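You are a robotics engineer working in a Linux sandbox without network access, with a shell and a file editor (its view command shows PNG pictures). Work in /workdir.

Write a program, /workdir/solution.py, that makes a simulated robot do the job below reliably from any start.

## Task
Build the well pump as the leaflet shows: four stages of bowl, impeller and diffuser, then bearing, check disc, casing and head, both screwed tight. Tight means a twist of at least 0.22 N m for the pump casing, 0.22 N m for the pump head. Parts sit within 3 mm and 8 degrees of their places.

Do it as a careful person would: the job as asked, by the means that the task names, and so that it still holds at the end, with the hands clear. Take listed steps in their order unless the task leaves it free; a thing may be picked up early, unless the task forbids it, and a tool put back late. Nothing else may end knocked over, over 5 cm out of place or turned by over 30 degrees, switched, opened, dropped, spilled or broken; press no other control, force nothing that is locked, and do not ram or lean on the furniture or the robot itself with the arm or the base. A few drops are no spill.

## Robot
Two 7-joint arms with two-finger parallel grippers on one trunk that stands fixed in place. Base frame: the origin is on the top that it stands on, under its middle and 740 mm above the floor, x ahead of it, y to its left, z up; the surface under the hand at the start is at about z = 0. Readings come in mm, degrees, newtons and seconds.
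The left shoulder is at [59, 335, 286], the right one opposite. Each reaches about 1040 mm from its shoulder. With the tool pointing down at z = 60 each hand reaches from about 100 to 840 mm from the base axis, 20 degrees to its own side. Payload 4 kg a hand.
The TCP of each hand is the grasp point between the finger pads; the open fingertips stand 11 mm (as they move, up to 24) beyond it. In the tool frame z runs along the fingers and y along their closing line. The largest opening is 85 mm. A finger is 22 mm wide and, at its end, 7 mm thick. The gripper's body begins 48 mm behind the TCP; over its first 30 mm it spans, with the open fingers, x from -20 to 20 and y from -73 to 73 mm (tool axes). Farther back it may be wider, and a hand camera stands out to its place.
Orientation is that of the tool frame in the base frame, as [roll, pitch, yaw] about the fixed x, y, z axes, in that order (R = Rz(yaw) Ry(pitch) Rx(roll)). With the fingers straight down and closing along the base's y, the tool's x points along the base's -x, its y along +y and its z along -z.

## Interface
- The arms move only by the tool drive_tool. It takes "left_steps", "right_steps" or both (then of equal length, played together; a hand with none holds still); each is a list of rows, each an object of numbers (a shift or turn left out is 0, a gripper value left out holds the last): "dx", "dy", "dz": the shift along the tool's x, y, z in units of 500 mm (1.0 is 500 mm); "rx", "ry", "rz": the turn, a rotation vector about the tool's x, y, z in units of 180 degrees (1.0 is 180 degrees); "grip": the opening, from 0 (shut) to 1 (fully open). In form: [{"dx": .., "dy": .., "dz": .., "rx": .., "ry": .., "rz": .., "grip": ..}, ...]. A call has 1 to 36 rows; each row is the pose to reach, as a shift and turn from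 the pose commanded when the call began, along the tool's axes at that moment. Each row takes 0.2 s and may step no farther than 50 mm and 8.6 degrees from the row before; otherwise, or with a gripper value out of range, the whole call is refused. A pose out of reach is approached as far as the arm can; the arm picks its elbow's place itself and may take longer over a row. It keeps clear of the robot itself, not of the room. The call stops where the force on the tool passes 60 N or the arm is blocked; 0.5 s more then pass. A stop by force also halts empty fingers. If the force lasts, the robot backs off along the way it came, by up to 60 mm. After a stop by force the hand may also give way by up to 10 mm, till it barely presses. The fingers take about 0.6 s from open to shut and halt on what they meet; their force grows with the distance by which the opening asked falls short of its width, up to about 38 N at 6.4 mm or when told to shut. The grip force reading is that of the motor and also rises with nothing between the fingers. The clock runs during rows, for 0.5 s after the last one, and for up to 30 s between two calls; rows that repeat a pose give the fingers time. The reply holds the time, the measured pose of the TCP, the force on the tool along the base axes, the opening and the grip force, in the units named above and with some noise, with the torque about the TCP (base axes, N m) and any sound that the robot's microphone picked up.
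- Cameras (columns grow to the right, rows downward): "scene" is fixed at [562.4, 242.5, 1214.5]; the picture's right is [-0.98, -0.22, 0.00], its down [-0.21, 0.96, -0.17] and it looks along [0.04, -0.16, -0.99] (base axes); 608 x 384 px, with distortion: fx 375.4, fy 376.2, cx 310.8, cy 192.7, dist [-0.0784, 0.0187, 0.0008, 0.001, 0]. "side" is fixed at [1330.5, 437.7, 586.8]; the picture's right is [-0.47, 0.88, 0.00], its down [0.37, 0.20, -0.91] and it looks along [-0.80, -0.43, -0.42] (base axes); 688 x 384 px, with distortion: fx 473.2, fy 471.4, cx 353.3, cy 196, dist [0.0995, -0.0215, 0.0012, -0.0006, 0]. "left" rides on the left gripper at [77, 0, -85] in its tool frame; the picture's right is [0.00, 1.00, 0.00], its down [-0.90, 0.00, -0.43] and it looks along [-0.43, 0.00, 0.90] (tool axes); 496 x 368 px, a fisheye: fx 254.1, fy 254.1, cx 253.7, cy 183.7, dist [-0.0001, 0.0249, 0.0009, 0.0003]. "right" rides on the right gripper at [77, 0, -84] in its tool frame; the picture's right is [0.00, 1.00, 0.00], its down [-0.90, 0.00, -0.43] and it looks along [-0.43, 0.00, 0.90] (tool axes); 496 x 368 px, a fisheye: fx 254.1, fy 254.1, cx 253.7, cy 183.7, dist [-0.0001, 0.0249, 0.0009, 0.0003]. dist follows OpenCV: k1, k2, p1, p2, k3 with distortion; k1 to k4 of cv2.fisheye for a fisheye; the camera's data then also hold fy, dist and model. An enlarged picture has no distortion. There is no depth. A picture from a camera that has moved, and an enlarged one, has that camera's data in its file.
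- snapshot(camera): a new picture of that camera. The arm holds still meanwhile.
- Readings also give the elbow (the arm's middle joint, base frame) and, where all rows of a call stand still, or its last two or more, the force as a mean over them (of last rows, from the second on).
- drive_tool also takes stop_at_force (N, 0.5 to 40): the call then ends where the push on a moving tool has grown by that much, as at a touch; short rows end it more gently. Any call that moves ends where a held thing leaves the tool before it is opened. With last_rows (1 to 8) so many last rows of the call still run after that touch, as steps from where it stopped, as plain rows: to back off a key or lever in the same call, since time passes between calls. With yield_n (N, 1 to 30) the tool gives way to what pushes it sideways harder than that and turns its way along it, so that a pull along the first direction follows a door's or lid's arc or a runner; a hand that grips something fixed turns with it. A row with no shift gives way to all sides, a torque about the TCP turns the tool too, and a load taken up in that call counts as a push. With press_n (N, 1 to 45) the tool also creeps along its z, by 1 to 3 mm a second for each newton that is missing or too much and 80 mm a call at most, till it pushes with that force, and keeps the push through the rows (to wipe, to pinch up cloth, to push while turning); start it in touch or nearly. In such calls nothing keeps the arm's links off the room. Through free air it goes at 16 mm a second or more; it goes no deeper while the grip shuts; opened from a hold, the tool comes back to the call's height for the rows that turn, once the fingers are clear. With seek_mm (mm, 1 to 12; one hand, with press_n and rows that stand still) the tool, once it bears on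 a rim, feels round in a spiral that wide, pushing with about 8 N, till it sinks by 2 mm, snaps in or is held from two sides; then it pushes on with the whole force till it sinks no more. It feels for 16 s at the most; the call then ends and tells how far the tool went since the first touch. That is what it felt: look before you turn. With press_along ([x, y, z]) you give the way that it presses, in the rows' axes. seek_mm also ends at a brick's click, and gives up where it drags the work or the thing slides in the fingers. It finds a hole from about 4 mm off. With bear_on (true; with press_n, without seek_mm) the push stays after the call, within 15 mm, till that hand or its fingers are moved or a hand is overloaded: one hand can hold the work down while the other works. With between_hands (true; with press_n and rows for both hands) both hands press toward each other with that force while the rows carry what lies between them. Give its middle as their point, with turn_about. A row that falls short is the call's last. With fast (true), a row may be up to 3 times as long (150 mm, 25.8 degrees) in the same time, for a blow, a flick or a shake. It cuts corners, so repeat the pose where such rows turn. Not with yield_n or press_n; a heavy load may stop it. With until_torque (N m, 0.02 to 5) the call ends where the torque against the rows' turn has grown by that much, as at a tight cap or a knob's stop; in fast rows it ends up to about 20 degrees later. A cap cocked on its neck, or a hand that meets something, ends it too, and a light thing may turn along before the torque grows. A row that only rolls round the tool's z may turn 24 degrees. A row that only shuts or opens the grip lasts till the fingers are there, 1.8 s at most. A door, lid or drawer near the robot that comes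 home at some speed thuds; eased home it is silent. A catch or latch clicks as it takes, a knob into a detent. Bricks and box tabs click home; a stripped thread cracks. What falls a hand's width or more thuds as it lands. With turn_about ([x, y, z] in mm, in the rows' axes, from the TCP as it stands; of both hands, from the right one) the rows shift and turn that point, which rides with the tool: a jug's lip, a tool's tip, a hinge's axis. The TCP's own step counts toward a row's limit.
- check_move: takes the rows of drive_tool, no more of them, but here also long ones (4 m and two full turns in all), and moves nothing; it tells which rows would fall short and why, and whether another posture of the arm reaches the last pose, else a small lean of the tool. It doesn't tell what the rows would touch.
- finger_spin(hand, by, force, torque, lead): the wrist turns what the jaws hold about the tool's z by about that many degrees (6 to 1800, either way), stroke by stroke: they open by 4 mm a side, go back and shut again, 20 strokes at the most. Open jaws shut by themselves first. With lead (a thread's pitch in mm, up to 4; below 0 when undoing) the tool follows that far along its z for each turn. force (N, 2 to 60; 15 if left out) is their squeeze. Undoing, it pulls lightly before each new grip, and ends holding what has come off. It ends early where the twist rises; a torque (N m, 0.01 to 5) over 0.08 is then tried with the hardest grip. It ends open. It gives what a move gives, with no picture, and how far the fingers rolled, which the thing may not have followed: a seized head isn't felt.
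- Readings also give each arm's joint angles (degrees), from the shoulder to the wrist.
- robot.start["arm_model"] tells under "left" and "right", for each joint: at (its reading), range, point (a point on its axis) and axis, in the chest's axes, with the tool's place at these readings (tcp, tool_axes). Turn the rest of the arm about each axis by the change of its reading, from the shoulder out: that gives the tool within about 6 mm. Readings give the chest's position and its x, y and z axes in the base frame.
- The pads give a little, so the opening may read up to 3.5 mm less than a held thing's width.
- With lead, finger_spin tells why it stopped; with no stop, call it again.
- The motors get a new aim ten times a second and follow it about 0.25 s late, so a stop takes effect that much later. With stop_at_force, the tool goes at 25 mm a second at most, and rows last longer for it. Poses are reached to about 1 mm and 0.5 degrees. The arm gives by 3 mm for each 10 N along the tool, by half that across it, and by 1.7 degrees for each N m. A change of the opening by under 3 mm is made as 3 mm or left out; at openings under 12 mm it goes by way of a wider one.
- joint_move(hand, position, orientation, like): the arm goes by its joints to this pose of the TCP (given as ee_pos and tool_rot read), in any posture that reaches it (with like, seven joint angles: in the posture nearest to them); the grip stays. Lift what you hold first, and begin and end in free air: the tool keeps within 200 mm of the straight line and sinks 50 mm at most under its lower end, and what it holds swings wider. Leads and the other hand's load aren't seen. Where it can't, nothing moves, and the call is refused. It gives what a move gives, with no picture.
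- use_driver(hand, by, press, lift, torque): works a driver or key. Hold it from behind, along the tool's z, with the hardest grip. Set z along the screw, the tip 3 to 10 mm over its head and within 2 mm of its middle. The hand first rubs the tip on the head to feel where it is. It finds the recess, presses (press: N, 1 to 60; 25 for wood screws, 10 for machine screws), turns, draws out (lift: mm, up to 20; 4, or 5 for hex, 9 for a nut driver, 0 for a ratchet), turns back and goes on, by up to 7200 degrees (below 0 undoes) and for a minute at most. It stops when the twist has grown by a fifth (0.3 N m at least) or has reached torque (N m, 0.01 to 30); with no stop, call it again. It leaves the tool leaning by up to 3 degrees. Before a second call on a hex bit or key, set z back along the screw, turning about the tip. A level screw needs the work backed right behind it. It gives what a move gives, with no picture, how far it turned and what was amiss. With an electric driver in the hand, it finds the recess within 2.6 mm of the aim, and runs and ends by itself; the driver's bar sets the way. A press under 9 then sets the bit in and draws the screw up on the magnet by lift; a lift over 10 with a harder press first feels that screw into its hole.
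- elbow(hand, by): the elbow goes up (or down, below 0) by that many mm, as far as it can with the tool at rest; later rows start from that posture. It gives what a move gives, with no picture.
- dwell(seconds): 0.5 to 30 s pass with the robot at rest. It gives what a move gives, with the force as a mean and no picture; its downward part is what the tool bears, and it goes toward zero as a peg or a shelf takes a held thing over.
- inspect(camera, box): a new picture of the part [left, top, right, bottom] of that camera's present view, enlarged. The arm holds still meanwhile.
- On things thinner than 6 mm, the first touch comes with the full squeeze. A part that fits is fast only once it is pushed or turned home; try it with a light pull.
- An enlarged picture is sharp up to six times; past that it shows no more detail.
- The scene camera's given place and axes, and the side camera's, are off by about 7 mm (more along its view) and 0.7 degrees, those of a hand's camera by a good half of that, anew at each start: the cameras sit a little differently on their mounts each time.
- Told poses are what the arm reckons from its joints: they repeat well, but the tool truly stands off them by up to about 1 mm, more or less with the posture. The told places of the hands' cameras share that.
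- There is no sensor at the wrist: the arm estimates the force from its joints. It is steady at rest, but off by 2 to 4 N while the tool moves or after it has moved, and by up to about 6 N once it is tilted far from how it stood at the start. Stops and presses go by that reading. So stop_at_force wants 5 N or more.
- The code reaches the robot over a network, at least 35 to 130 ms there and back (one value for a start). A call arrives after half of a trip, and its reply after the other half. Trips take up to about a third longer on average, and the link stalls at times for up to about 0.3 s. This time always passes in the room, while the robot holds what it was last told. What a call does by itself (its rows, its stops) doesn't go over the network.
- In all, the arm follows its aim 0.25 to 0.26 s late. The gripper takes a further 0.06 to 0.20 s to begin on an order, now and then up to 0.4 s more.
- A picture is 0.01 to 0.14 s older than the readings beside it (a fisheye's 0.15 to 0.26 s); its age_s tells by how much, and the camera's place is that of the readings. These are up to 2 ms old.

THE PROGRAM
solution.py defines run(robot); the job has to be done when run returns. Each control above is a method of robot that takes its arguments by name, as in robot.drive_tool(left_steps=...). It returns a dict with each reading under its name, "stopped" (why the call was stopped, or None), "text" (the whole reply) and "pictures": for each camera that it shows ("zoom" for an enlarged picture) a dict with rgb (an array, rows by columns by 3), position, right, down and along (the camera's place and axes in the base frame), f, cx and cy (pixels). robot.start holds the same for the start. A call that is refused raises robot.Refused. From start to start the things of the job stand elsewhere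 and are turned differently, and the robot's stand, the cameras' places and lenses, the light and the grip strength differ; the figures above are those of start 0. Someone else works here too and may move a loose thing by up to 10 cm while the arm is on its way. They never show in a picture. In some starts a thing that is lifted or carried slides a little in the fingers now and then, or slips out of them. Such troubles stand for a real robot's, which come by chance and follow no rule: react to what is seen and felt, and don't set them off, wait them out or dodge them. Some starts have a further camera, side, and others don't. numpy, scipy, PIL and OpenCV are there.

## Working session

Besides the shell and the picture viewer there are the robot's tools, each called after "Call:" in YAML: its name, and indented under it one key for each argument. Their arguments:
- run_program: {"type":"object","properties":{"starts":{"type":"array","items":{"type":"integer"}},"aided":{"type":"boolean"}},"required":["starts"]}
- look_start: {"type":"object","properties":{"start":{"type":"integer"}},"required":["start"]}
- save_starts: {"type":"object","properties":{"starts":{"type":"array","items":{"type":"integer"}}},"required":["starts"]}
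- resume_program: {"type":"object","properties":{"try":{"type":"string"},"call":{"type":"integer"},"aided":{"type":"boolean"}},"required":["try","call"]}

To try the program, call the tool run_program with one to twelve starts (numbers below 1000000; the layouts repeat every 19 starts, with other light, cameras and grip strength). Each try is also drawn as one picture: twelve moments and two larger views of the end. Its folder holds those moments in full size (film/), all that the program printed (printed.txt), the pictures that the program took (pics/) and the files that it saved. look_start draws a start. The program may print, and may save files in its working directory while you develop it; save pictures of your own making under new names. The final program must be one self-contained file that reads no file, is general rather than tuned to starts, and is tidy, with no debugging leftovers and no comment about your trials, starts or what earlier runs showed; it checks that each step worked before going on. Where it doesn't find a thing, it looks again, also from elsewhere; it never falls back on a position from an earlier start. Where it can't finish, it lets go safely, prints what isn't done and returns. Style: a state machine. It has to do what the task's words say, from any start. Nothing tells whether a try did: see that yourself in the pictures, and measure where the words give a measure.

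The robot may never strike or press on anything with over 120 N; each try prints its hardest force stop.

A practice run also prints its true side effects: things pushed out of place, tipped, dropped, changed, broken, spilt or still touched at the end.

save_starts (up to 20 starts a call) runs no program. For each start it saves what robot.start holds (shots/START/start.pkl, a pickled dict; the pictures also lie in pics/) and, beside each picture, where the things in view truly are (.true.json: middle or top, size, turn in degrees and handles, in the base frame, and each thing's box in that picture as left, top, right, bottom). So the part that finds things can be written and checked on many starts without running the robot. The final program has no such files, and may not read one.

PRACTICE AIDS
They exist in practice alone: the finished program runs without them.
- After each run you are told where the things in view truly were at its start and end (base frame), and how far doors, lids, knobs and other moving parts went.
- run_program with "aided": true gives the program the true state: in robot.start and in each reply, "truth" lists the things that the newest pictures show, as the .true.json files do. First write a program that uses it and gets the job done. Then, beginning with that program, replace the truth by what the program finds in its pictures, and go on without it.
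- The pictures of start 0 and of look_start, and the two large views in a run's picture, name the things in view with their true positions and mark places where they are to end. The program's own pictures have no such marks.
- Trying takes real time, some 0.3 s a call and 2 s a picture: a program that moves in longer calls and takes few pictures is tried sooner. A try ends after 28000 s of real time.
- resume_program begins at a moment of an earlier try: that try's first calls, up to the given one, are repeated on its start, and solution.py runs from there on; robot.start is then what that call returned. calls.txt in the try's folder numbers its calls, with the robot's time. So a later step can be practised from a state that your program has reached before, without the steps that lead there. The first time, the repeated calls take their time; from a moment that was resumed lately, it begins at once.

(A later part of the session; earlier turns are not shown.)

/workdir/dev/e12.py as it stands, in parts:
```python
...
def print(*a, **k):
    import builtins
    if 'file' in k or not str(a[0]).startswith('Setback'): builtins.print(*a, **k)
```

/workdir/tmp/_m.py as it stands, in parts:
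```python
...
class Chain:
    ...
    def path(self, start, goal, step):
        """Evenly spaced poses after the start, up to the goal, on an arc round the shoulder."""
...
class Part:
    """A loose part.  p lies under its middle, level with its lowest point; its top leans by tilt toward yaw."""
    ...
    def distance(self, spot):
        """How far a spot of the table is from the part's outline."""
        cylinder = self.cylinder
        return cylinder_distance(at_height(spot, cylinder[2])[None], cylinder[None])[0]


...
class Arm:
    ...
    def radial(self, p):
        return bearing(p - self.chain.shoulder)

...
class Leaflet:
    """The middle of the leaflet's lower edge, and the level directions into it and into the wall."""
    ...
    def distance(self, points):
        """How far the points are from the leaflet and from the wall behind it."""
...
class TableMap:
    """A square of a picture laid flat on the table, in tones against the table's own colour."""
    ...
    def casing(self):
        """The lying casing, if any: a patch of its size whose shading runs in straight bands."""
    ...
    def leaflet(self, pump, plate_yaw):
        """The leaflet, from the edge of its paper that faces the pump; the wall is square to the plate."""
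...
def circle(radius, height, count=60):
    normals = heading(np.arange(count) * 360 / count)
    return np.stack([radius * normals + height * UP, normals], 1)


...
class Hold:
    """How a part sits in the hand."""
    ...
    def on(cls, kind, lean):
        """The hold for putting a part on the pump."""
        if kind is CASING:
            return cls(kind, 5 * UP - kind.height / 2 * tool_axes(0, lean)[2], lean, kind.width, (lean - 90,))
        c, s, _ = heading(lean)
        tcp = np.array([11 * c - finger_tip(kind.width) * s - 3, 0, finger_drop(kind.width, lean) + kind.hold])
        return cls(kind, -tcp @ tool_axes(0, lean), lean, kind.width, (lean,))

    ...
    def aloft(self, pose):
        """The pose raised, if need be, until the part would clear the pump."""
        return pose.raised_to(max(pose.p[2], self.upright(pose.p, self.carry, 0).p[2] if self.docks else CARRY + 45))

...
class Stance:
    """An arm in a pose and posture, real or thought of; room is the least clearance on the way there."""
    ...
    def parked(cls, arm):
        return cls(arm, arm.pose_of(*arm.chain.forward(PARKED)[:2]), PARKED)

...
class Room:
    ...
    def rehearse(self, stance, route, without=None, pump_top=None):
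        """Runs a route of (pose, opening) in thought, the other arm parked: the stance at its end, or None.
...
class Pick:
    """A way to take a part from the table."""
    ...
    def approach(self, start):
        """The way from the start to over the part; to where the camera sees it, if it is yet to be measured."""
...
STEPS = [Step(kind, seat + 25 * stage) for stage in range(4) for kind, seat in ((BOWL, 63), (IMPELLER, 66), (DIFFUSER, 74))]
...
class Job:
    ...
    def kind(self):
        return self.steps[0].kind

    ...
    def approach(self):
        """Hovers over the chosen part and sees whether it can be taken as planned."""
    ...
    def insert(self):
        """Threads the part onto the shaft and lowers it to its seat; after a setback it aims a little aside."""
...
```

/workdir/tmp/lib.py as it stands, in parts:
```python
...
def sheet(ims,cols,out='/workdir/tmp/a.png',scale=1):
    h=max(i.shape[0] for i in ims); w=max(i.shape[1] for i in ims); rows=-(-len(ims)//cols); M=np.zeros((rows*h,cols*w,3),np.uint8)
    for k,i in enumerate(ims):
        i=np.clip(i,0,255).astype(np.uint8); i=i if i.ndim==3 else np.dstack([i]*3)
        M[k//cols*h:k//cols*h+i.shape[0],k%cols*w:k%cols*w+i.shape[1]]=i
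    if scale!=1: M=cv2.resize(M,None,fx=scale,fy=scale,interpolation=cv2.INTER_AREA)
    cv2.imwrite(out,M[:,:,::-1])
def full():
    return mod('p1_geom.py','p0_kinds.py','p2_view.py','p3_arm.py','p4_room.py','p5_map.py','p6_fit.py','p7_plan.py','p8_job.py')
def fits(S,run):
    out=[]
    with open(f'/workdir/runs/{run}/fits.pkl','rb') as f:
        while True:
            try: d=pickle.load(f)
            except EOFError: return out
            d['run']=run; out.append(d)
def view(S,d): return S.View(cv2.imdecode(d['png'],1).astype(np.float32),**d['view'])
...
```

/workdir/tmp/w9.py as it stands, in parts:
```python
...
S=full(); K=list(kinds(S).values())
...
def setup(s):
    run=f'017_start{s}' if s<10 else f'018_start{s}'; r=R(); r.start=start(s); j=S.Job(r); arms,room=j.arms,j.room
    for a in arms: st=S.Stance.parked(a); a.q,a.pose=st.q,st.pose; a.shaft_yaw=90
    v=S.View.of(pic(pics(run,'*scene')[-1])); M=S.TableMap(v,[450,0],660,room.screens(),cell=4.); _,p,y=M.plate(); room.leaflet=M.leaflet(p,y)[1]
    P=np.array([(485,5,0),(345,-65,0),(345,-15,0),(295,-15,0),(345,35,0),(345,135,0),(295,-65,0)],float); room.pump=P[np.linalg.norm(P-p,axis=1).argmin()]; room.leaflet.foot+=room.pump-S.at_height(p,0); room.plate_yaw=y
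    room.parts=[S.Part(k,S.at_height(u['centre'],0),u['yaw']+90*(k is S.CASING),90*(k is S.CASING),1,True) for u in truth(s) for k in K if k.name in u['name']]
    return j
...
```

```bash
cd /workdir && ./lg 038_start128 200 | sed -n '278,345p'
```

```text
[661 935s] review 14 casing r [264.1 68.4 350.7] az 152 lean -30 gap 68.0
[663 940s] fit measure check disc [344. -63.4 174.7] d [ 0. 0.6 -0.3] t [-0. 0. 0.] share 0.78 []
[663 940s] choose 14 casing r [329.8 -78.8 263.7] az 43 lean 30 gap 85.1
[663 940s] pick right [268.4 65.8 0. ] casing az 167 lean 60 up 60 cpu 0.4
[663 940s] approach 14 casing r [329.8 -78.8 263.7] az 43 lean 30 gap 85.1
[666 946s] posture casing [256.7 56.3 0. ] -> [266.1 63.4 0. ] yaw 152 tilt 90 score 0.93 []
[666 946s] choose 14 casing r [305.5 58.6 218.7] az 167 lean 20 gap 85.1
[666 946s] pick left [266.1 63.4 0. ] casing az -28 lean -10 up 80 cpu 0.7
[666 946s] approach 14 casing r [305.5 58.6 218.7] az 167 lean 20 gap 85.1
[669 959s] grasp 14 casing l [266.3 63.9 119.3] az -28 lean -10 gap 85.1
[674 967s] carry 14 casing l [267. 62.5 347.3] az -28 lean -10 gap 54.7
[676 972s] fit gauge casing [341.9 -65.2 276.9] d [ 1.8 -0.7 -0.6] t [0. 0. 0.] share 0.57 []
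[676 972s] insert 14 casing l [347.1 -60.8 346.4] az -134 lean 80 gap 54.7
[679 981s] feel -139.9 12 False F [ 0.5 0.1 -1.6] part [ 0.1 0.4 67.2]
[680 984s] feel -16.2 10 True F [ 2.2 -1.5 -1.2] part [ 0.8 -0.3 59.6]
[680 984s] check 14 casing l [349.5 -60. 129.1] az -134 lean 80 gap 54.7
[682 985s] fit measure casing [345.7 -62.1 58.9] d [-2.9 0.3 -0.7] t [ 0. 0. -0.] share 0.72 []
[683 987s] !! Trouble('it does not rest on its seat') [349.7 -60.2 129.1] 54.7 [ 8.1 67.6 -18.3 86.1 -51.6 81.2 147.8]
[683 987s] recover 14 casing l [349.7 -60.2 129.1] az -134 lean 80 gap 54.7
[685 996s] feel 135.4 40 False F [-0.3 0. -3.2] part [ 0.2 0.1 195.1]
[686 997s] put_down 14 casing l [348.4 -59.3 347.3] az -134 lean 80 gap 54.7
[688 1010s] feel -50.0 10 False F [ 0.1 0.3 -2.1] part [34.5 75.1 37. ]
[689 1014s] feel -18.0 7 True F [-0.1 0.4 0.4] part [35. 75.4 26.5]
[691 1017s] review 14 casing l [419.5 67.2 348.1] az 54 lean -10 gap 68.5
[693 1022s] fit measure check disc [342.9 -63.8 175.3] d [-0.5 -0.3 0.3] t [-0. -0. 0.] share 0.73 []
[693 1022s] choose 14 casing l [330.3 -39.9 257.9] az -54 lean 30 gap 85.1
[693 1022s] pick left [418.4 65.8 0. ] casing az -81 lean 60 up 60 cpu 0.2
[693 1022s] approach 14 casing l [330.3 -39.9 257.9] az -54 lean 30 gap 85.1
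[699 1029s] posture casing [424.6 60.5 0. ] -> [416.9 66.8 0. ] yaw 53 tilt 90 score 0.79 []
[699 1029s] choose 14 casing l [414.8 112.8 214.9] az -81 lean 20 gap 85.1
[699 1029s] pick left [416.9 66.8 0. ] casing az 53 lean -30 up 60 cpu 0.1
[699 1029s] approach 14 casing l [414.8 112.8 214.9] az -81 lean 20 gap 85.1
[700 1037s] grasp 14 casing l [418. 68.3 120.5] az 53 lean -30 gap 85.1
[707 1047s] carry 14 casing l [418.3 68.7 348.8] az 53 lean -30 gap 54.7
[709 1050s] fit gauge casing [341.7 -64.8 279.3] d [-1.4 -0.5 2.2] t [ 0. -0. 0.] share 0.58 []
[709 1050s] insert 14 casing l [339.2 -64.8 347.6] az 6 lean 60 gap 54.7
[714 1060s] feel -139.6 12 False F [-0.5 0.5 -2.8] part [-0.3 0.1 67.6]
[715 1063s] feel -16.6 10 True F [-2.3 0.4 -2.3] part [-0.6 -1. 62.3]
[715 1063s] check 14 casing l [340. -64.7 130.6] az 6 lean 60 gap 54.7
[717 1064s] fit measure casing [342.4 -64.6 60.1] d [-1. -0.5 -2.6] t [ 0. -0. -0.] share 0.76 []
[718 1066s] tighten 15 casing l [340.1 -63.6 371.7] az 6 lean 60 gap 68.5
[721 1139s] text finger_spin ['fingers rolled: 930.0', 'strokes: 6']
[722 1165s] text finger_spin ['fingers rolled: 142.0', 'strokes: 3', 'stopped: the twist at the wrist rose to the torque asked for']
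[724 1166s] fit measure casing [342.8 -63.6 55.2] d [ 0.6 -0.5 -1.3] t [-0. 0. 0.] share 0.76 []
[725 1168s] choose 16 head l [345.2 -63.9 290.4] az -174 lean 0 gap 85.1
[725 1168s] pick right [ 198. -379.8 0. ] head az -170 lean 30 up 30 cpu 1.5
[725 1168s] approach 16 head l [345.2 -63.9 290.4] az -174 lean 0 gap 85.1
[733 1185s] posture head [ 193.5 -381.8 0. ] -> [ 193.2 -382.4 0. ] yaw 0 tilt 0 score 0.84 []
[733 1185s] grasp 16 head r [ 201.8 -378.6 120.2] az -170 lean 30 gap 85.1
[737 1195s] carry 16 head r [ 196.2 -381.6 262.2] az -170 lean 30 gap 55.7
[738 1196s] text drive_tool ['heard: thud', 'stopped in row 4 (right hand): the held thing left the tool; the commanded pose is now the measured one']
[738 1196s] !! Trouble('stopped in row 4 (right hand): the held thing left the tool; the commanded pose is now the measured one') [ 220.4 -374.1 262.2] 17.9 [-105. -36.7 -77. 118.9 -7.5 81.1 -106. ]
[738 1196s] recover 16 head r [ 220.4 -374.1 262.2] az -142 lean 30 gap 17.9
[740 1200s] survey 16 head r [ 220.5 -374.1 262.1] az -142 lean 30 gap 28.0
[751 1207s] parts [('diff', 67, -11), ('head', 214, -376), ('casi', 711, -31)]
[751 1207s] look_for_lost 16 head r [ 294.9 -329. 358.7] az 0 lean 25 gap 28.0
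[756 1215s] review 16 head r [ 201.4 -370.9 313.7] az -15 lean 30 gap 85.1
[756 1215s] choose 16 head r [ 201.4 -370.9 313.7] az -15 lean 30 gap 85.1
[756 1215s] look_closer 16 head r [ 201.4 -370.9 313.7] az -15 lean 30 gap 85.1
[762 1226s] posture head [ 205.3 -379.4 0. ] -> [ 207. -380.4 0. ] yaw 14 tilt 0 score 0.72 []
[762 1226s] choose 16 head r [ 205.1 -399.4 143.8] az 81 lean 30 gap 85.1
[762 1226s] pick right [ 207. -380.4 0. ] head az 131 lean 30 up 30 cpu 2.9
[762 1226s] approach 16 head r [ 205.1 -399.4 143.8] az 81 lean 30 gap 85.1
[763 1235s] grasp 16 head r [ 209.3 -382.9 119.8] az 131 lean 30 gap 85.1
[768 1243s] carry 16 head r [ 209.4 -382.6 262.2] az 131 lean 30 gap 55.7
[770 1246s] fit gauge head [345. -63.1 228. ] d [-0.1 1.2 1.4] t [-0. -0. -0.] share 0.73 []
[770 1246s] insert 16 head r [343.3 -66.3 260.5] az 43 lean 30 gap 55.7
[775 1251s] feel -12.2 12 False F [-0.1 -2.2 -1.4] part [ 0.1 -0.4 195. ]
```

View /workdir/runs/038_start128/film.png

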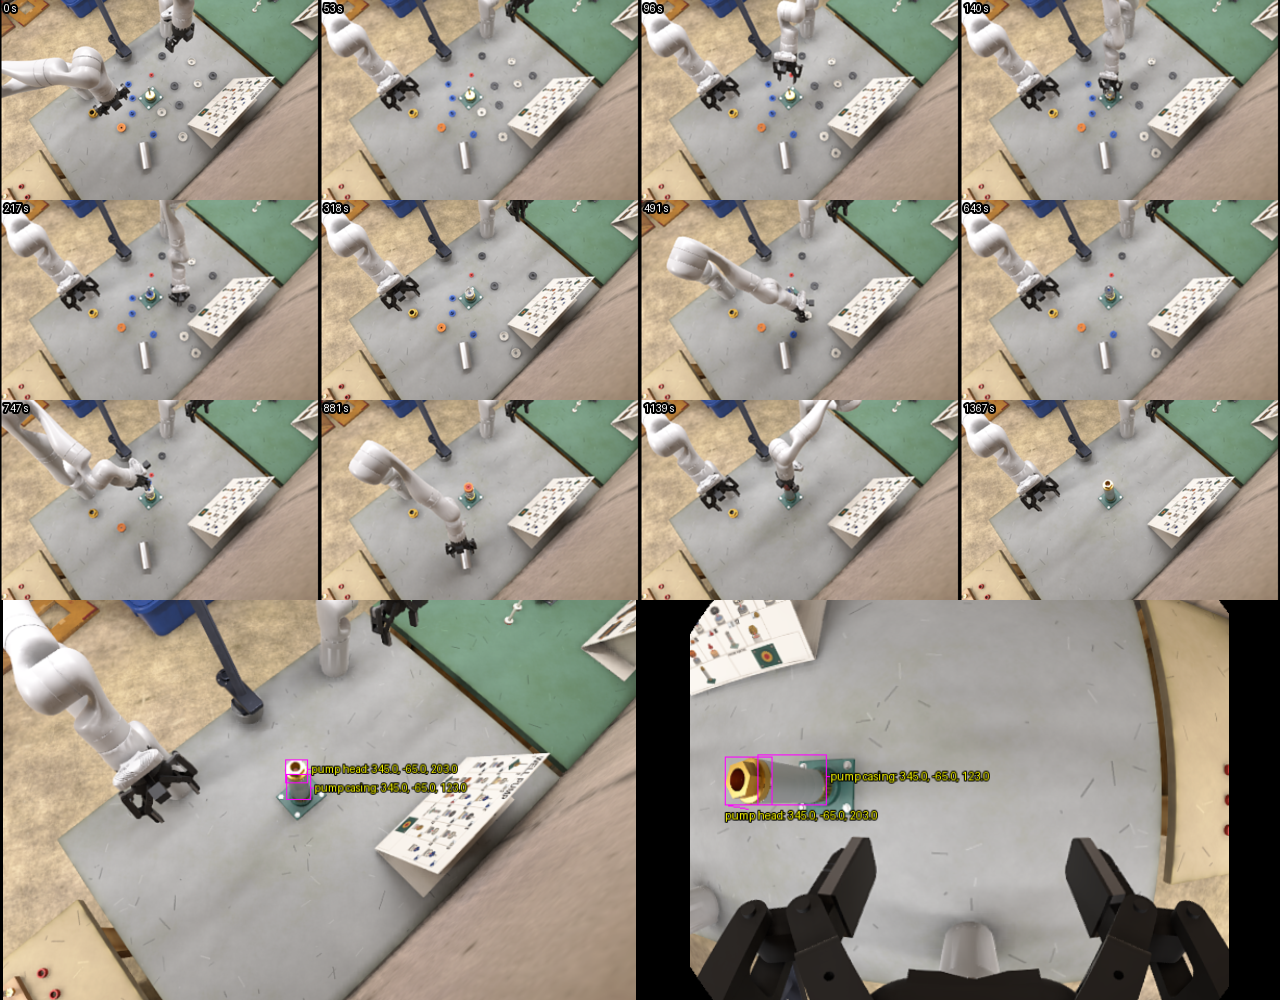

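```bash
cd /workdir && ./lg 038_start128 400 | sed -n '1,115p' | cut -c1-330 | grep -v 'fit \|feel\|insert\|check \|carry' ; cat tmp/lib.py; cat tmp/z17.py
```

```text
[0 0s] find_pump 0 bowl l [354.6 127.2 376.3] az -180 lean 0 gap 85.1
[5 16s] calibrate 0 bowl l [294.6 328.7 358.7] az -0 lean 25 gap 85.1
[12 28s] share 0.99 views 3
[21 47s] share 0.93 views 3
[21 47s] cal ([2.68, -1.92, 0.13, -0.24, 0.13, -0.07], [343.43, -64.07, 0.0], np.float64(89.76)) ([-2.03, 5.04, 5.72, -0.36, 0.31, -0.04], [344.44, -63.9, 0.0], np.float64(89.79)) Leaflet(foot=array([598.7, 216.3, 0. ]), back=array([1. , 0.1, 0. ]), wall=array([ 1., -0., 0.]))
[21 47s] survey 0 bowl l [348.5 -48.9 246.3] az -104 lean 35 gap 85.1
[32 53s] parts [('impe', 519, -199), ('impe', 344, -211), ('impe', 273, -151), ('bear', 371, -307), ('head', 193, -380), ('casi', 569, -329), ('bowl', 646, -78), ('impe', 182, -98), ('chec', 232, 45), ('diff', 383, 93), ('diff', 491, 31), ('diff', 493, 322), ('diff', 174, 183), ('bowl', 335, 292), ('bowl', 471, 210), ('bowl', 45
[32 53s] choose 0 bowl l [294.4 328.8 358.5] az 0 lean 25 gap 85.1
[32 53s] pick left [457.8 -79. 0. ] bowl az -46 lean 30 up 30 cpu 0.2
[32 53s] approach 0 bowl l [294.4 328.8 358.5] az 0 lean 25 gap 85.1
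[38 64s] posture bowl [464.2 -75.6 0. ] -> [456.4 -74.3 0. ] yaw 0 tilt 0 score 0.99 []
[38 64s] grasp 0 bowl l [455.6 -76.1 119.7] az -46 lean 30 gap 85.1
[46 76s] text drive_tool ['heard: thud', 'stopped in row 4 (left hand): the held thing left the tool; the commanded pose is now the measured one']
[46 76s] !! Trouble('stopped in row 4 (left hand): the held thing left the tool; the commanded pose is now the measured one') [341.9 -59.6 253.2] 21.6 [ 32.7 10.9 -24.6 114.7 12.2 25.9 -10.7]
[46 76s] recover 0 bowl l [341.9 -59.6 253.2] az -55 lean 30 gap 21.6
[48 79s] survey 0 bowl l [341.8 -59.5 253.1] az -55 lean 30 gap 28.0
[59 83s] parts [('diff', 173, 178), ('bowl', 754, -83), ('impe', 519, -199), ('impe', 344, -210), ('impe', 273, -151), ('bear', 371, -307), ('head', 193, -381), ('casi', 570, -331), ('bowl', 648, -70), ('impe', 182, -99), ('chec', 232, 47), ('diff', 383, 95), ('diff', 491, 31), ('diff', 493, 322), ('bowl', 335, 292), ('bowl', 47
[59 83s] look_for_lost 0 bowl l [293.9 329.2 358.7] az 0 lean 25 gap 28.0
[64 93s] probe 0 bowl l [327.9 -35.1 307.4] az -54 lean 30 gap 85.1
[72 110s] review 0 bowl l [340.4 -60.5 253.7] az -54 lean 30 gap 61.6
[72 110s] choose 0 bowl l [340.4 -60.5 253.7] az -54 lean 30 gap 61.6
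[72 110s] pick left [471.7 211.8 0. ] bowl az -46 lean 30 up 30 cpu 0.7
[72 110s] approach 0 bowl l [340.4 -60.5 253.7] az -54 lean 30 gap 61.6
[78 117s] posture bowl [471.7 211.8 0. ] -> [469.3 213.4 0. ] yaw 0 tilt 0 score 0.98 []
[78 117s] grasp 0 bowl l [469.2 214.3 120.1] az -46 lean 30 gap 85.1
[93 143s] choose 1 impeller l [341.2 -59.2 278.6] az -54 lean 30 gap 62.1
[93 143s] pick left [182.8 -99.1 0. ] impeller az -89 lean 30 up 30 cpu 0.1
[93 143s] approach 1 impeller l [341.2 -59.2 278.6] az -54 lean 30 gap 62.1
[99 149s] posture impeller [ 182.3 -110.2 0. ] -> [ 181.5 -108.7 0. ] yaw 0 tilt 0 score 0.99 []
[99 149s] grasp 1 impeller l [182.5 -93.4 119.7] az -89 lean 30 gap 84.8
[115 168s] push_home 1 impeller l [342.2 -59.3 206.3] az -64 lean 30 gap 16.0
[146 198s] push 171/4/1 171/9/2 166/5/1 165/7/1 164/10/1 161/10/2 159/10/2 156/9/1 153/9/1 151/9/1 149/9/1 142/9/2 136/9/2 131/8/1 125/9/2 119/8/1 113/7/2 106/8/1 101/9/1 94/9/0 89/8/1 83/10/1 77/10/2 71/11/2 69/10/1 66/11/2 66/14/1 66/19/3 65/22/3 65/27/4
[149 201s] choose 2 diffuser l [341.9 -58.5 288.6] az -64 lean 30 gap 27.5
[149 201s] pick left [493.3 31.4 0. ] diffuser az -35 lean 30 up 30 cpu 0.3
[149 201s] approach 2 diffuser l [341.9 -58.5 288.6] az -64 lean 30 gap 27.5
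[155 207s] posture diffuser [493.5 33.5 0. ] -> [492.1 33.1 0. ] yaw 0 tilt 0 score 0.93 []
[155 207s] grasp 2 diffuser l [489.3 33.3 119.4] az -35 lean 30 gap 84.8
[161 215s] !! Trouble('the fingers shut to 0 mm') [488.8 34.8 27.6] 0.0 [ 39.5 42.1 7.3 122.8 17.3 -15.8 -18.6]
[161 215s] recover 2 diffuser l [488.8 34.8 27.6] az -35 lean 30 gap 0.0
[163 219s] survey 2 diffuser l [488.8 34.8 27.6] az -35 lean 30 gap 28.0
[174 223s] parts [('casi', 672, -33), ('diff', 173, 178), ('bowl', 754, -83), ('impe', 519, -199), ('impe', 344, -211), ('impe', 273, -151), ('bear', 371, -307), ('head', 193, -381), ('casi', 570, -331), ('bowl', 648, -70), ('chec', 232, 47), ('diff', 383, 95), ('diff', 556, 74), ('diff', 496, 321), ('bowl', 335, 291)]
[174 223s] choose 2 diffuser l [293.8 328.6 358.9] az -0 lean 25 gap 28.0
[174 223s] pick left [556.4 74.9 0. ] diffuser az -27 lean 30 up 30 cpu 0.3
[174 223s] approach 2 diffuser l [293.8 328.6 358.9] az -0 lean 25 gap 28.0
[180 234s] posture diffuser [567.1 76.1 0. ] -> [557. 75.3 0. ] yaw 0 tilt 0 score 0.88 []
[180 234s] grasp 2 diffuser l [552.9 77.2 120.4] az -27 lean 30 gap 85.1
[198 261s] choose 3 bowl l [340.7 -58.8 281.5] az -54 lean 30 gap 62.7
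[198 261s] pick left [335.6 291.7 0. ] bowl az -98 lean 30 up 30 cpu 0.9
[198 261s] approach 3 bowl l [340.7 -58.8 281.5] az -54 lean 30 gap 62.7
[204 269s] posture bowl [335.2 292. 0. ] -> [334.3 293.3 0. ] yaw 0 tilt 0 score 0.97 []
[204 269s] grasp 3 bowl l [335.7 295.4 119.9] az -98 lean 30 gap 85.1
[222 296s] choose 4 impeller l [343.1 -60.6 278.7] az -54 lean 30 gap 62.4
[222 296s] pick left [ 344.9 -211. 0. ] impeller az -62 lean 30 up 30 cpu 0.1
[222 296s] approach 4 impeller l [343.1 -60.6 278.7] az -54 lean 30 gap 62.4
[228 301s] posture impeller [ 346. -209.3 0. ] -> [ 344.6 -208.9 0. ] yaw 0 tilt 0 score 0.94 []
[228 301s] grasp 4 impeller l [ 342. -206.2 119.8] az -62 lean 30 gap 85.1
[233 309s] text drive_tool ['stopped in row 4 (left hand): the held thing left the tool; the commanded pose is now the measured one']
[233 309s] !! Trouble('stopped in row 4 (left hand): the held thing left the tool; the commanded pose is now the measured one') [ 341.8 -203.5 159.3] 0.0 [ 55.1 32.3 -10.1 101.8 18.9 16.9 -16.8]
[233 309s] recover 4 impeller l [ 341.8 -203.5 159.3] az -62 lean 30 gap 0.0
[235 313s] survey 4 impeller l [ 341.9 -203.6 159.2] az -62 lean 30 gap 28.0
[246 318s] parts [('casi', 672, -33), ('diff', 173, 178), ('bowl', 754, -83), ('impe', 519, -199), ('impe', 342, -209), ('impe', 273, -151), ('bear', 371, -307), ('head', 193, -380), ('casi', 569, -329), ('bowl', 648, -72), ('chec', 232, 45), ('diff', 383, 95), ('diff', 495, 322)]
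[246 318s] look_for_lost 4 impeller l [293.9 328.7 358.7] az -0 lean 25 gap 28.0
[251 328s] review 4 impeller l [ 331.2 -177.2 307.9] az -62 lean 30 gap 85.1
[251 328s] choose 4 impeller l [ 331.2 -177.2 307.9] az -62 lean 30 gap 85.1
[251 328s] pick left [ 344.6 -208.6 0. ] impeller az -62 lean 30 up 30 cpu 0.1
[251 328s] approach 4 impeller l [ 331.2 -177.2 307.9] az -62 lean 30 gap 85.1
[257 334s] posture impeller [ 343.2 -208.9 0. ] -> [ 342.3 -206.9 0. ] yaw 0 tilt 0 score 0.97 []
[257 334s] grasp 4 impeller l [ 341.8 -203. 120.2] az -62 lean 30 gap 85.1
[272 353s] push_home 4 impeller l [338.5 -62.2 207.5] az -17 lean 30 gap 15.7
[302 381s] push 170/2/1 168/5/1 168/10/2 167/11/2 166/13/1 165/15/1 164/18/2 163/20/2 160/20/1 158/20/1 155/20/1 153/21/1 150/20/1 148/20/1 142/21/2 135/20/0 130/21/1 123/21/2 118/20/0 111/21/1 105/21/1 99/21/1 97/20/1 94/21/1 92/20/1 90/23/1 89/25/2 88/28/1 88/33/1
[305 384s] choose 5 diffuser l [337.5 -61.5 289.5] az -17 lean 30 gap 27.5
[305 384s] pick left [495.6 322.5 0. ] diffuser az 29 lean 30 up 30 cpu 1.0
[305 384s] approach 5 diffuser l [337.5 -61.5 289.5] az -17 lean 30 gap 27.5
[309 390s] posture diffuser [493.2 323.8 0. ] -> [493.8 323.4 0. ] yaw 0 tilt 0 score 0.84 []
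[309 390s] grasp 5 diffuser l [492.1 320.6 120.3] az 29 lean 30 gap 84.8
import sys,json,glob,pickle,importlib.util,numpy as np,cv2
np.set_printoptions(precision=1,suppress=True,linewidth=200)
def mod(*files):
    import types
    m=types.ModuleType('sol'); sys.modules['sol']=m
    src=''.join(open('/workdir/dev/'+f).read()+'\n\n' for f in files); open('/workdir/tmp/_m.py','w').write(src)
    exec(compile(src,'/workdir/tmp/_m.py','exec'),m.__dict__); return m
def pic(f):
    f=f.replace('.png','').replace('.json',''); z=json.load(open(f+'.json')); z['rgb']=cv2.imread(f+'.png')[:,:,::-1]; return z
def pics(run,pat='*'): return sorted(f for f in glob.glob(f'/workdir/runs/{run}/pics/{pat}.png'))
def truth(s):
    th={}
    for f in glob.glob(f'/workdir/shots/{s%19}/pics/*.true.json'):
        for t in json.load(open(f))['things']: th[(t['name'],tuple(t['centre']))]=t
    return list(th.values())
def start(s): return pickle.load(open(f'/workdir/shots/{s%19}/start.pkl','rb'))
def sheet(ims,cols,out='/workdir/tmp/a.png',scale=1):
    h=max(i.shape[0] for i in ims); w=max(i.shape[1] for i in ims); rows=-(-len(ims)//cols); M=np.zeros((rows*h,cols*w,3),np.uint8)
    for k,i in enumerate(ims):
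        i=np.clip(i,0,255).astype(np.uint8); i=i if i.ndim==3 else np.dstack([i]*3)
        M[k//cols*h:k//cols*h+i.shape[0],k%cols*w:k%cols*w+i.shape[1]]=i
    if scale!=1: M=cv2.resize(M,None,fx=scale,fy=scale,interpolation=cv2.INTER_AREA)
    cv2.imwrite(out,M[:,:,::-1])
def full():
    return mod('p1_geom.py','p0_kinds.py','p2_view.py','p3_arm.py','p4_room.py','p5_map.py','p6_fit.py','p7_plan.py','p8_job.py')
def fits(S,run):
    out=[]
    with open(f'/workdir/runs/{run}/fits.pkl','rb') as f:
        while True:
            try: d=pickle.load(f)
            except EOFError: return out
            d['run']=run; out.append(d)
def view(S,d): return S.View(cv2.imdecode(d['png'],1).astype(np.float32),**d['view'])
def kinds(S): return {k.name:k for k in (S.BOWL,S.IMPELLER,S.DIFFUSER,S.BEARING,S.DISC,S.HEAD,S.CASING)}
def dots(v,pts,im=None,col=(255,0,255)):
    im=v.rgb.astype(np.uint8).copy() if im is None else im
    for q in v.project(pts): cv2.circle(im,(int(q[0]+.5),int(q[1]+.5)),1,col,-1)
    return im
def label(im,t): cv2.putText(im,t,(4,18),0,0.6,(255,255,0),2); return im
def overlay(S,d,v=None):
    v=v or view(S,d); k=kinds(S)[d['kind']]; O=np.vstack([S.circle(*e,count=24) for e in k.circles])
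    return label(dots(v,S.placed(O,*d['out'][:2])[:,0]),f"{d['run'][:3]}/{d['run'][9:]} c{d['call']} {d['tag']} {d['out'][2]:.2f}")
import sys,time; sys.path.insert(0,'/workdir/tmp')
from w9 import *
# every loose part of every layout, moved by up to 10 cm, must be plannable when it is the last of its kind
rng=np.random.default_rng(int(sys.argv[1])); n=0
for it in range(int(sys.argv[2])):
    s=rng.integers(19); j=setup(s); room=j.room; i=rng.choice([9,10,11,12,13,14,14,14,16]); k=S.STEPS[i].kind
    for st in S.STEPS[:i]:
        if not st.screw: room.parts.remove(min((p for p in room.parts if p.kind is st.kind),key=lambda p:S.norm(p.p-room.pump)+rng.uniform(0,200)))
    part=[p for p in room.parts if p.kind is k][0]; room.parts.remove(part); p0=part.p
    for _ in range(50):
        part.p=p0+rng.uniform(40,100)*S.heading(rng.uniform(0,360))
        if room.is_free(part): break
    else: continue
    room.parts.append(part); j.steps=S.STEPS[i:]; room.built=max(63,*(st.seat+st.kind.height for st in S.STEPS[:i])); t0=time.time()
    how='' if j.plan([part],S.plan_dock,j.seat) else 'DOWN' if j.plan([part],S.plan_put_down,j.seat) else 'NONE'; n+=1
    if how: print(s,k.name,p0[:2],part.p[:2],round(part.yaw),how,f'{time.time()-t0:.0f}s',flush=True)
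print(n)
```

```bash
cd /workdir && cat tmp/w9.py
```

```text
import sys,time; sys.path.insert(0,'tmp')
from lib import *
S=full(); K=list(kinds(S).values())
class R: pass
def setup(s):
    run=f'017_start{s}' if s<10 else f'018_start{s}'; r=R(); r.start=start(s); j=S.Job(r); arms,room=j.arms,j.room
    for a in arms: st=S.Stance.parked(a); a.q,a.pose=st.q,st.pose; a.shaft_yaw=90
    v=S.View.of(pic(pics(run,'*scene')[-1])); M=S.TableMap(v,[450,0],660,room.screens(),cell=4.); _,p,y=M.plate(); room.leaflet=M.leaflet(p,y)[1]
    P=np.array([(485,5,0),(345,-65,0),(345,-15,0),(295,-15,0),(345,35,0),(345,135,0),(295,-65,0)],float); room.pump=P[np.linalg.norm(P-p,axis=1).argmin()]; room.leaflet.foot+=room.pump-S.at_height(p,0); room.plate_yaw=y
    room.parts=[S.Part(k,S.at_height(u['centre'],0),u['yaw']+90*(k is S.CASING),90*(k is S.CASING),1,True) for u in truth(s) for k in K if k.name in u['name']]
    return j
if __name__=='__main__':
  rng=np.random.default_rng(int(sys.argv[1])); T={'bowl':[180,180,90],'diffuser':[180,90],'bearing':[180],'impeller':[127],'check disc':[114],'head':[111],'casing':[90,90,0]}
  for n in range(int(sys.argv[2])):
    s=rng.integers(19); j=setup(s); room=j.room; i=rng.choice([0,1,2,3,4,5,6,7,8,9,10,11,12,13,14,14,14,16]); 
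    for st in S.STEPS[:i+1]:
        if not st.screw: room.parts.remove(min((p for p in room.parts if p.kind is st.kind),key=lambda p:S.norm(p.p-room.pump)))
    j.steps=S.STEPS[i:]; room.built=max(63,*(st.seat+st.kind.height for st in S.STEPS[:i])) if i else 63; k=j.kind
    while True:
        part=S.Part(k,room.pump+rng.uniform(60,260)*S.heading(rng.uniform(0,360)),rng.uniform(0,360),rng.choice(T[k.name]),1,True)
        pts=part.cylinder[:3]+np.linspace(-1,1,5)[:,None]*part.cylinder[3:6]*max(k.height/2-k.radius,0)
        if S.cylinder_distance(pts,np.array(room.cylinders())).min()>k.radius and room.leaflet.distance(pts).min()>30: break
    if room.plate_distance(part.p[None])[0]<k.radius*0.6: part.p[2]=6
    room.parts.append(part); t0=time.time()
    how='dock' if not part.is_fallen and j.plan([part],S.plan_dock,j.seat) else 'down' if j.plan([part],S.plan_put_down,j.seat) else 'NONE'
    if how=='NONE' or time.time()-t0>8: print(s,i,k.name,part.p-room.pump,round(part.yaw),part.tilt,how,j.pick and j.pick.lean,'near',round(min([part.distance(o.p)-o.kind.radius for o in room.parts if o is not part]+[999])),f'{time.time()-t0:.0f}s',flush=True)
    else: print(how[:2]+str(j.pick.lean),end=' ')
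```

```bash
cd /workdir && cat > tmp/z19.py <<'E'
import sys,time; sys.path.insert(0,'/workdir/tmp')
from w9 import *
j=setup(14); room=j.room; print(room.leaflet, room.pump)
room.leaflet.foot=np.array([598.7,216.3,0])
room.parts=[p for p in room.parts if p.kind.name in('casing','head','bearing')]
j.steps=S.STEPS[9:]; room.built=138
print('wall',room.leaflet.distance(np.array([[756,-89,10.],[756,-200,10.]])))
for arm in j.arms:
  st=S.Stance.parked(arm)
  for lean in (60,46,38,30,15,0,-10,-20,-30):
    part=S.Part(S.BOWL,np.array([756,-89,0.]),0,0,1,True); hold=S.Hold.on(S.BOWL,lean); ok=[]
    for t in range(-165,166,15):
        pk=S.Pick(st,part,hold,arm.radial(part.p)+t,lean)
        route=[(pose,85) for pose in pk.approach(st.pose)]+[(pk.hover,hold.opening),(pk.grasp,hold.opening),(hold.aloft(pk.grasp),hold.width)]
        r=room.rehearse(st,route,part)
        if r: ok.append((round(pk.az),round(r.room)))
    print(arm.side,lean,ok)
E
python3 tmp/z19.py
```

```text
Leaflet(foot=array([600.6, 204.4,   0. ]), back=array([1. , 0.1, 0. ]), wall=array([ 1., -0.,  0.])) [345. -65.   0.]
wall [47.7 47.7]
left 60 [(-1, 7), (14, 8), (29, 6)]
left 46 [(-1, 8), (14, 8)]
left 38 [(-1, 8), (14, 8)]
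left 30 []
left 15 []
left 0 []
left -10 []
left -20 []
left -30 [(-181, 8)]
right 60 [(4, 7), (19, 9), (34, 7), (49, 8)]
right 46 [(4, 9), (19, 9), (34, 9), (49, 8)]
right 38 [(-11, 2), (4, 9), (19, 9), (34, 9), (49, 3)]
right 30 []
right 15 []
right 0 []
right -10 [(-146, 4), (184, 5)]
right -20 [(-146, 8), (169, 5), (184, 8)]
right -30 [(-146, 8), (-131, 5), (169, 1), (184, 9)]
```

```bash
cd /workdir && cat > tmp/z20.py <<'E'
import sys; sys.path.insert(0,'/workdir/tmp')
from lib import *
S=full(); F=[d for d in fits(S,'038_start128') if d['tag']=='notice' and 160<d['call']<176]
ims=[]
for d in F:
    v=view(S,d); L=S.Leaflet(*d['leaflet']); M=S.TableMap(v,np.array(d['middle'],float),d['reach'],d['balls'],L)
    c=M.casing(); print(d['call'],d['middle'],[(p.p,p.yaw,round(p.score,2)) for p in c])
    for p in c:
        if p.p[1]>-100:
            im=M.colours.copy(); im[~M.shown]*=0.5
            i,j=((p.p-M.points[0,0])/2)[:2].astype(int); cv2.circle(im,(int(j),int(i)),5,(255,0,255),1); ims.append(im)
sheet(ims,2,scale=2)
E
python3 tmp/z20.py
```

```text
167 (200, -400, 0) []
168 (200, 0, 0) []
169 (200, 400, 0) []
170 (700, -400, 0) [(array([ 583.7, -301.3,    0. ]), 150.0, np.float32(0.58))]
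171 (700, 0, 0) [(array([ 581.7, -289.5,    0. ]), 150.0, np.float32(0.51))]
172 (700, 400, 0) []
173 [ 323.2 -325.8  463.3] [(array([ 570.9, -331.5,    0. ]), 150.0, np.float32(0.59))]
174 [329.6 325.8 467.4] []Traceback (most recent call last):
  File "/workdir/tmp/z20.py", line 12, in <module>
    sheet(ims,2,scale=2)
    ~~~~~^^^^^^^^^^^^^^^
  File "/workdir/tmp/lib.py", line 18, in sheet
    h=max(i.shape[0] for i in ims); w=max(i.shape[1] for i in ims); rows=-(-len(ims)//cols); M=np.zeros((rows*h,cols*w,3),np.uint8)
ValueError: max() iterable argument is empty
```

View /workdir/tmp/a.png

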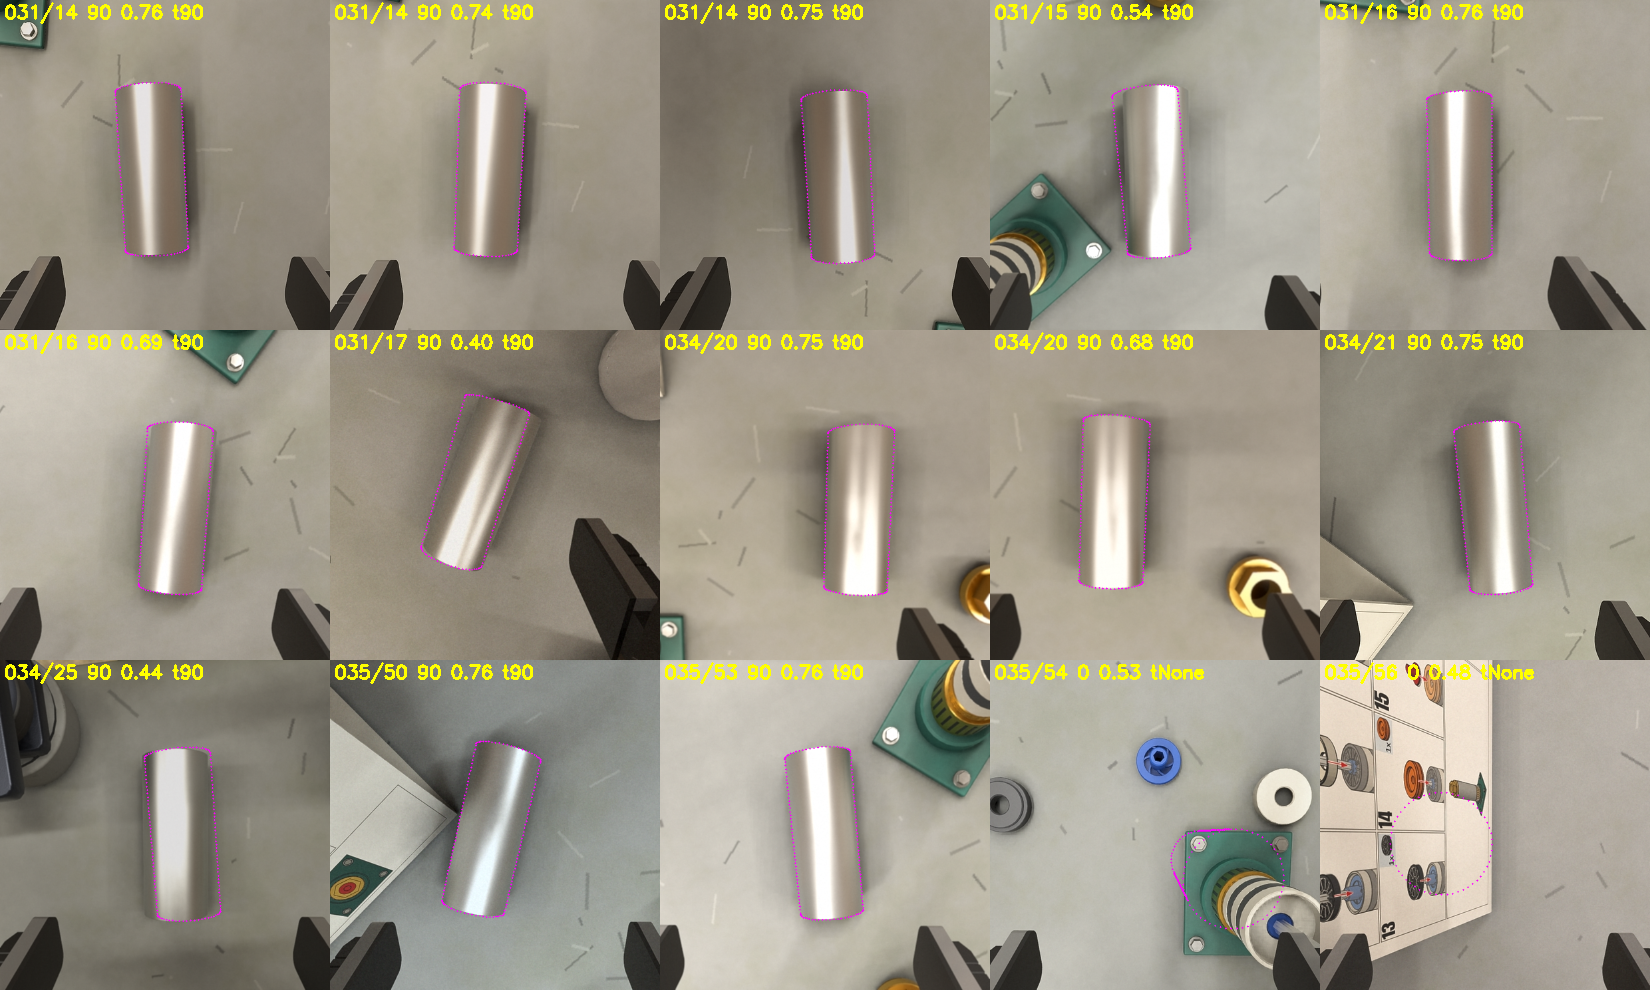

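```bash
cd /workdir && grep -n "seen.*casi" runs/038_start128/log.txt | cut -c1-200 | head -12; sed -i "s/and 160<d\['call'\]<176/and d['call']<470/; s/    c=M.casing(); print.*/    c=M.casing()/" tmp/z20.py && python3 tmp/z20.py && echo ok
```

```text
10:[28 53s]    seen [('impe', 524, -194, 0.98), ('casi', 583, -301, 0.57)]
11:[29 53s]    seen [('impe', 524, -194, 0.96), ('casi', 581, -289, 0.51), ('diff', 495, 32, 0.96), ('bowl', 455, -71, 0.85), ('bowl', 641, -77, 0.81), ('bowl', 467, 214, 0.8)]
13:[31 53s]    seen [('impe', 519, -199, 1.0), ('impe', 344, -211, 0.95), ('impe', 273, -151, 0.84), ('chec', 234, 31, 0.99), ('bear', 371, -307, 1.0), ('head', 193, -380, 0.99), ('casi', 569, -329, 0
30:[55 83s]    seen [('impe', 524, -194, 0.98), ('casi', 583, -301, 0.57)]
31:[56 83s]    seen [('impe', 524, -194, 0.96), ('casi', 583, -289, 0.49), ('diff', 495, 32, 0.96), ('bowl', 467, 214, 0.8), ('bowl', 643, -69, 0.77), ('bowl', 754, -83, 0.74)]
33:[58 83s]    seen [('impe', 519, -199, 1.0), ('impe', 344, -210, 0.95), ('impe', 273, -151, 0.84), ('chec', 234, 31, 0.99), ('bear', 371, -307, 1.0), ('head', 193, -381, 0.99), ('casi', 570, -331, 0
37:[64 93s]    seen [('impe', 517, -194, 1.0), ('impe', 345, -206, 0.98), ('impe', 272, -145, 0.96), ('chec', 235, 36, 0.99), ('bear', 369, -312, 1.0), ('casi', 672, -33, 0.32), ('diff', 492, 29, 1.0)
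80:[170 223s]    seen [('impe', 524, -194, 0.99), ('casi', 583, -301, 0.58)]
81:[171 223s]    seen [('impe', 524, -194, 0.95), ('casi', 581, -289, 0.51), ('diff', 557, 74, 0.96), ('bowl', 643, -69, 0.77), ('bowl', 754, -83, 0.74)]
83:[173 223s]    seen [('impe', 519, -199, 1.0), ('impe', 344, -211, 0.95), ('impe', 273, -151, 0.84), ('chec', 234, 31, 0.99), ('bear', 371, -307, 1.0), ('head', 193, -381, 0.99), ('casi', 570, -331,
125:[242 318s]    seen [('impe', 524, -194, 0.99), ('casi', 583, -301, 0.57)]
126:[243 318s]    seen [('impe', 524, -194, 0.95), ('casi', 581, -289, 0.5), ('bowl', 643, -69, 0.78), ('bowl', 754, -83, 0.74)]
ok
```

```bash
cd /workdir && for r in runs/037_* runs/038_*; do echo -n "$r: "; grep "   parts" $r/log.txt | python3 -c "
import sys,ast
print([[p[1:] for p in ast.literal_eval(l[l.index('parts')+6:]) if p[0]=='casi'] for l in sys.stdin if l.count('casi')>1])"; done
```

```text
runs/037_start100: []
runs/037_start102: []
runs/037_start107: []
runs/037_start108: []
runs/037_start109: []
runs/037_start110: []
runs/037_start111: [[(498, -344), (281, -68)], [(498, -346), (275, -76)]]
runs/037_start112: []
runs/037_start113: []
runs/037_start95: []
runs/037_start96: []
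runs/037_start98: []
runs/038_start121: []
runs/038_start122: []
runs/038_start123: []
runs/038_start124: []
runs/038_start125: []
runs/038_start126: []
runs/038_start127: []
runs/038_start128: [[(672, -33), (570, -331)], [(672, -33), (569, -329)], [(654, -31), (569, -329)], [(654, -31), (569, -329)]]
runs/038_start129: []
runs/038_start130: []
runs/038_start131: []
runs/038_start132: []
```

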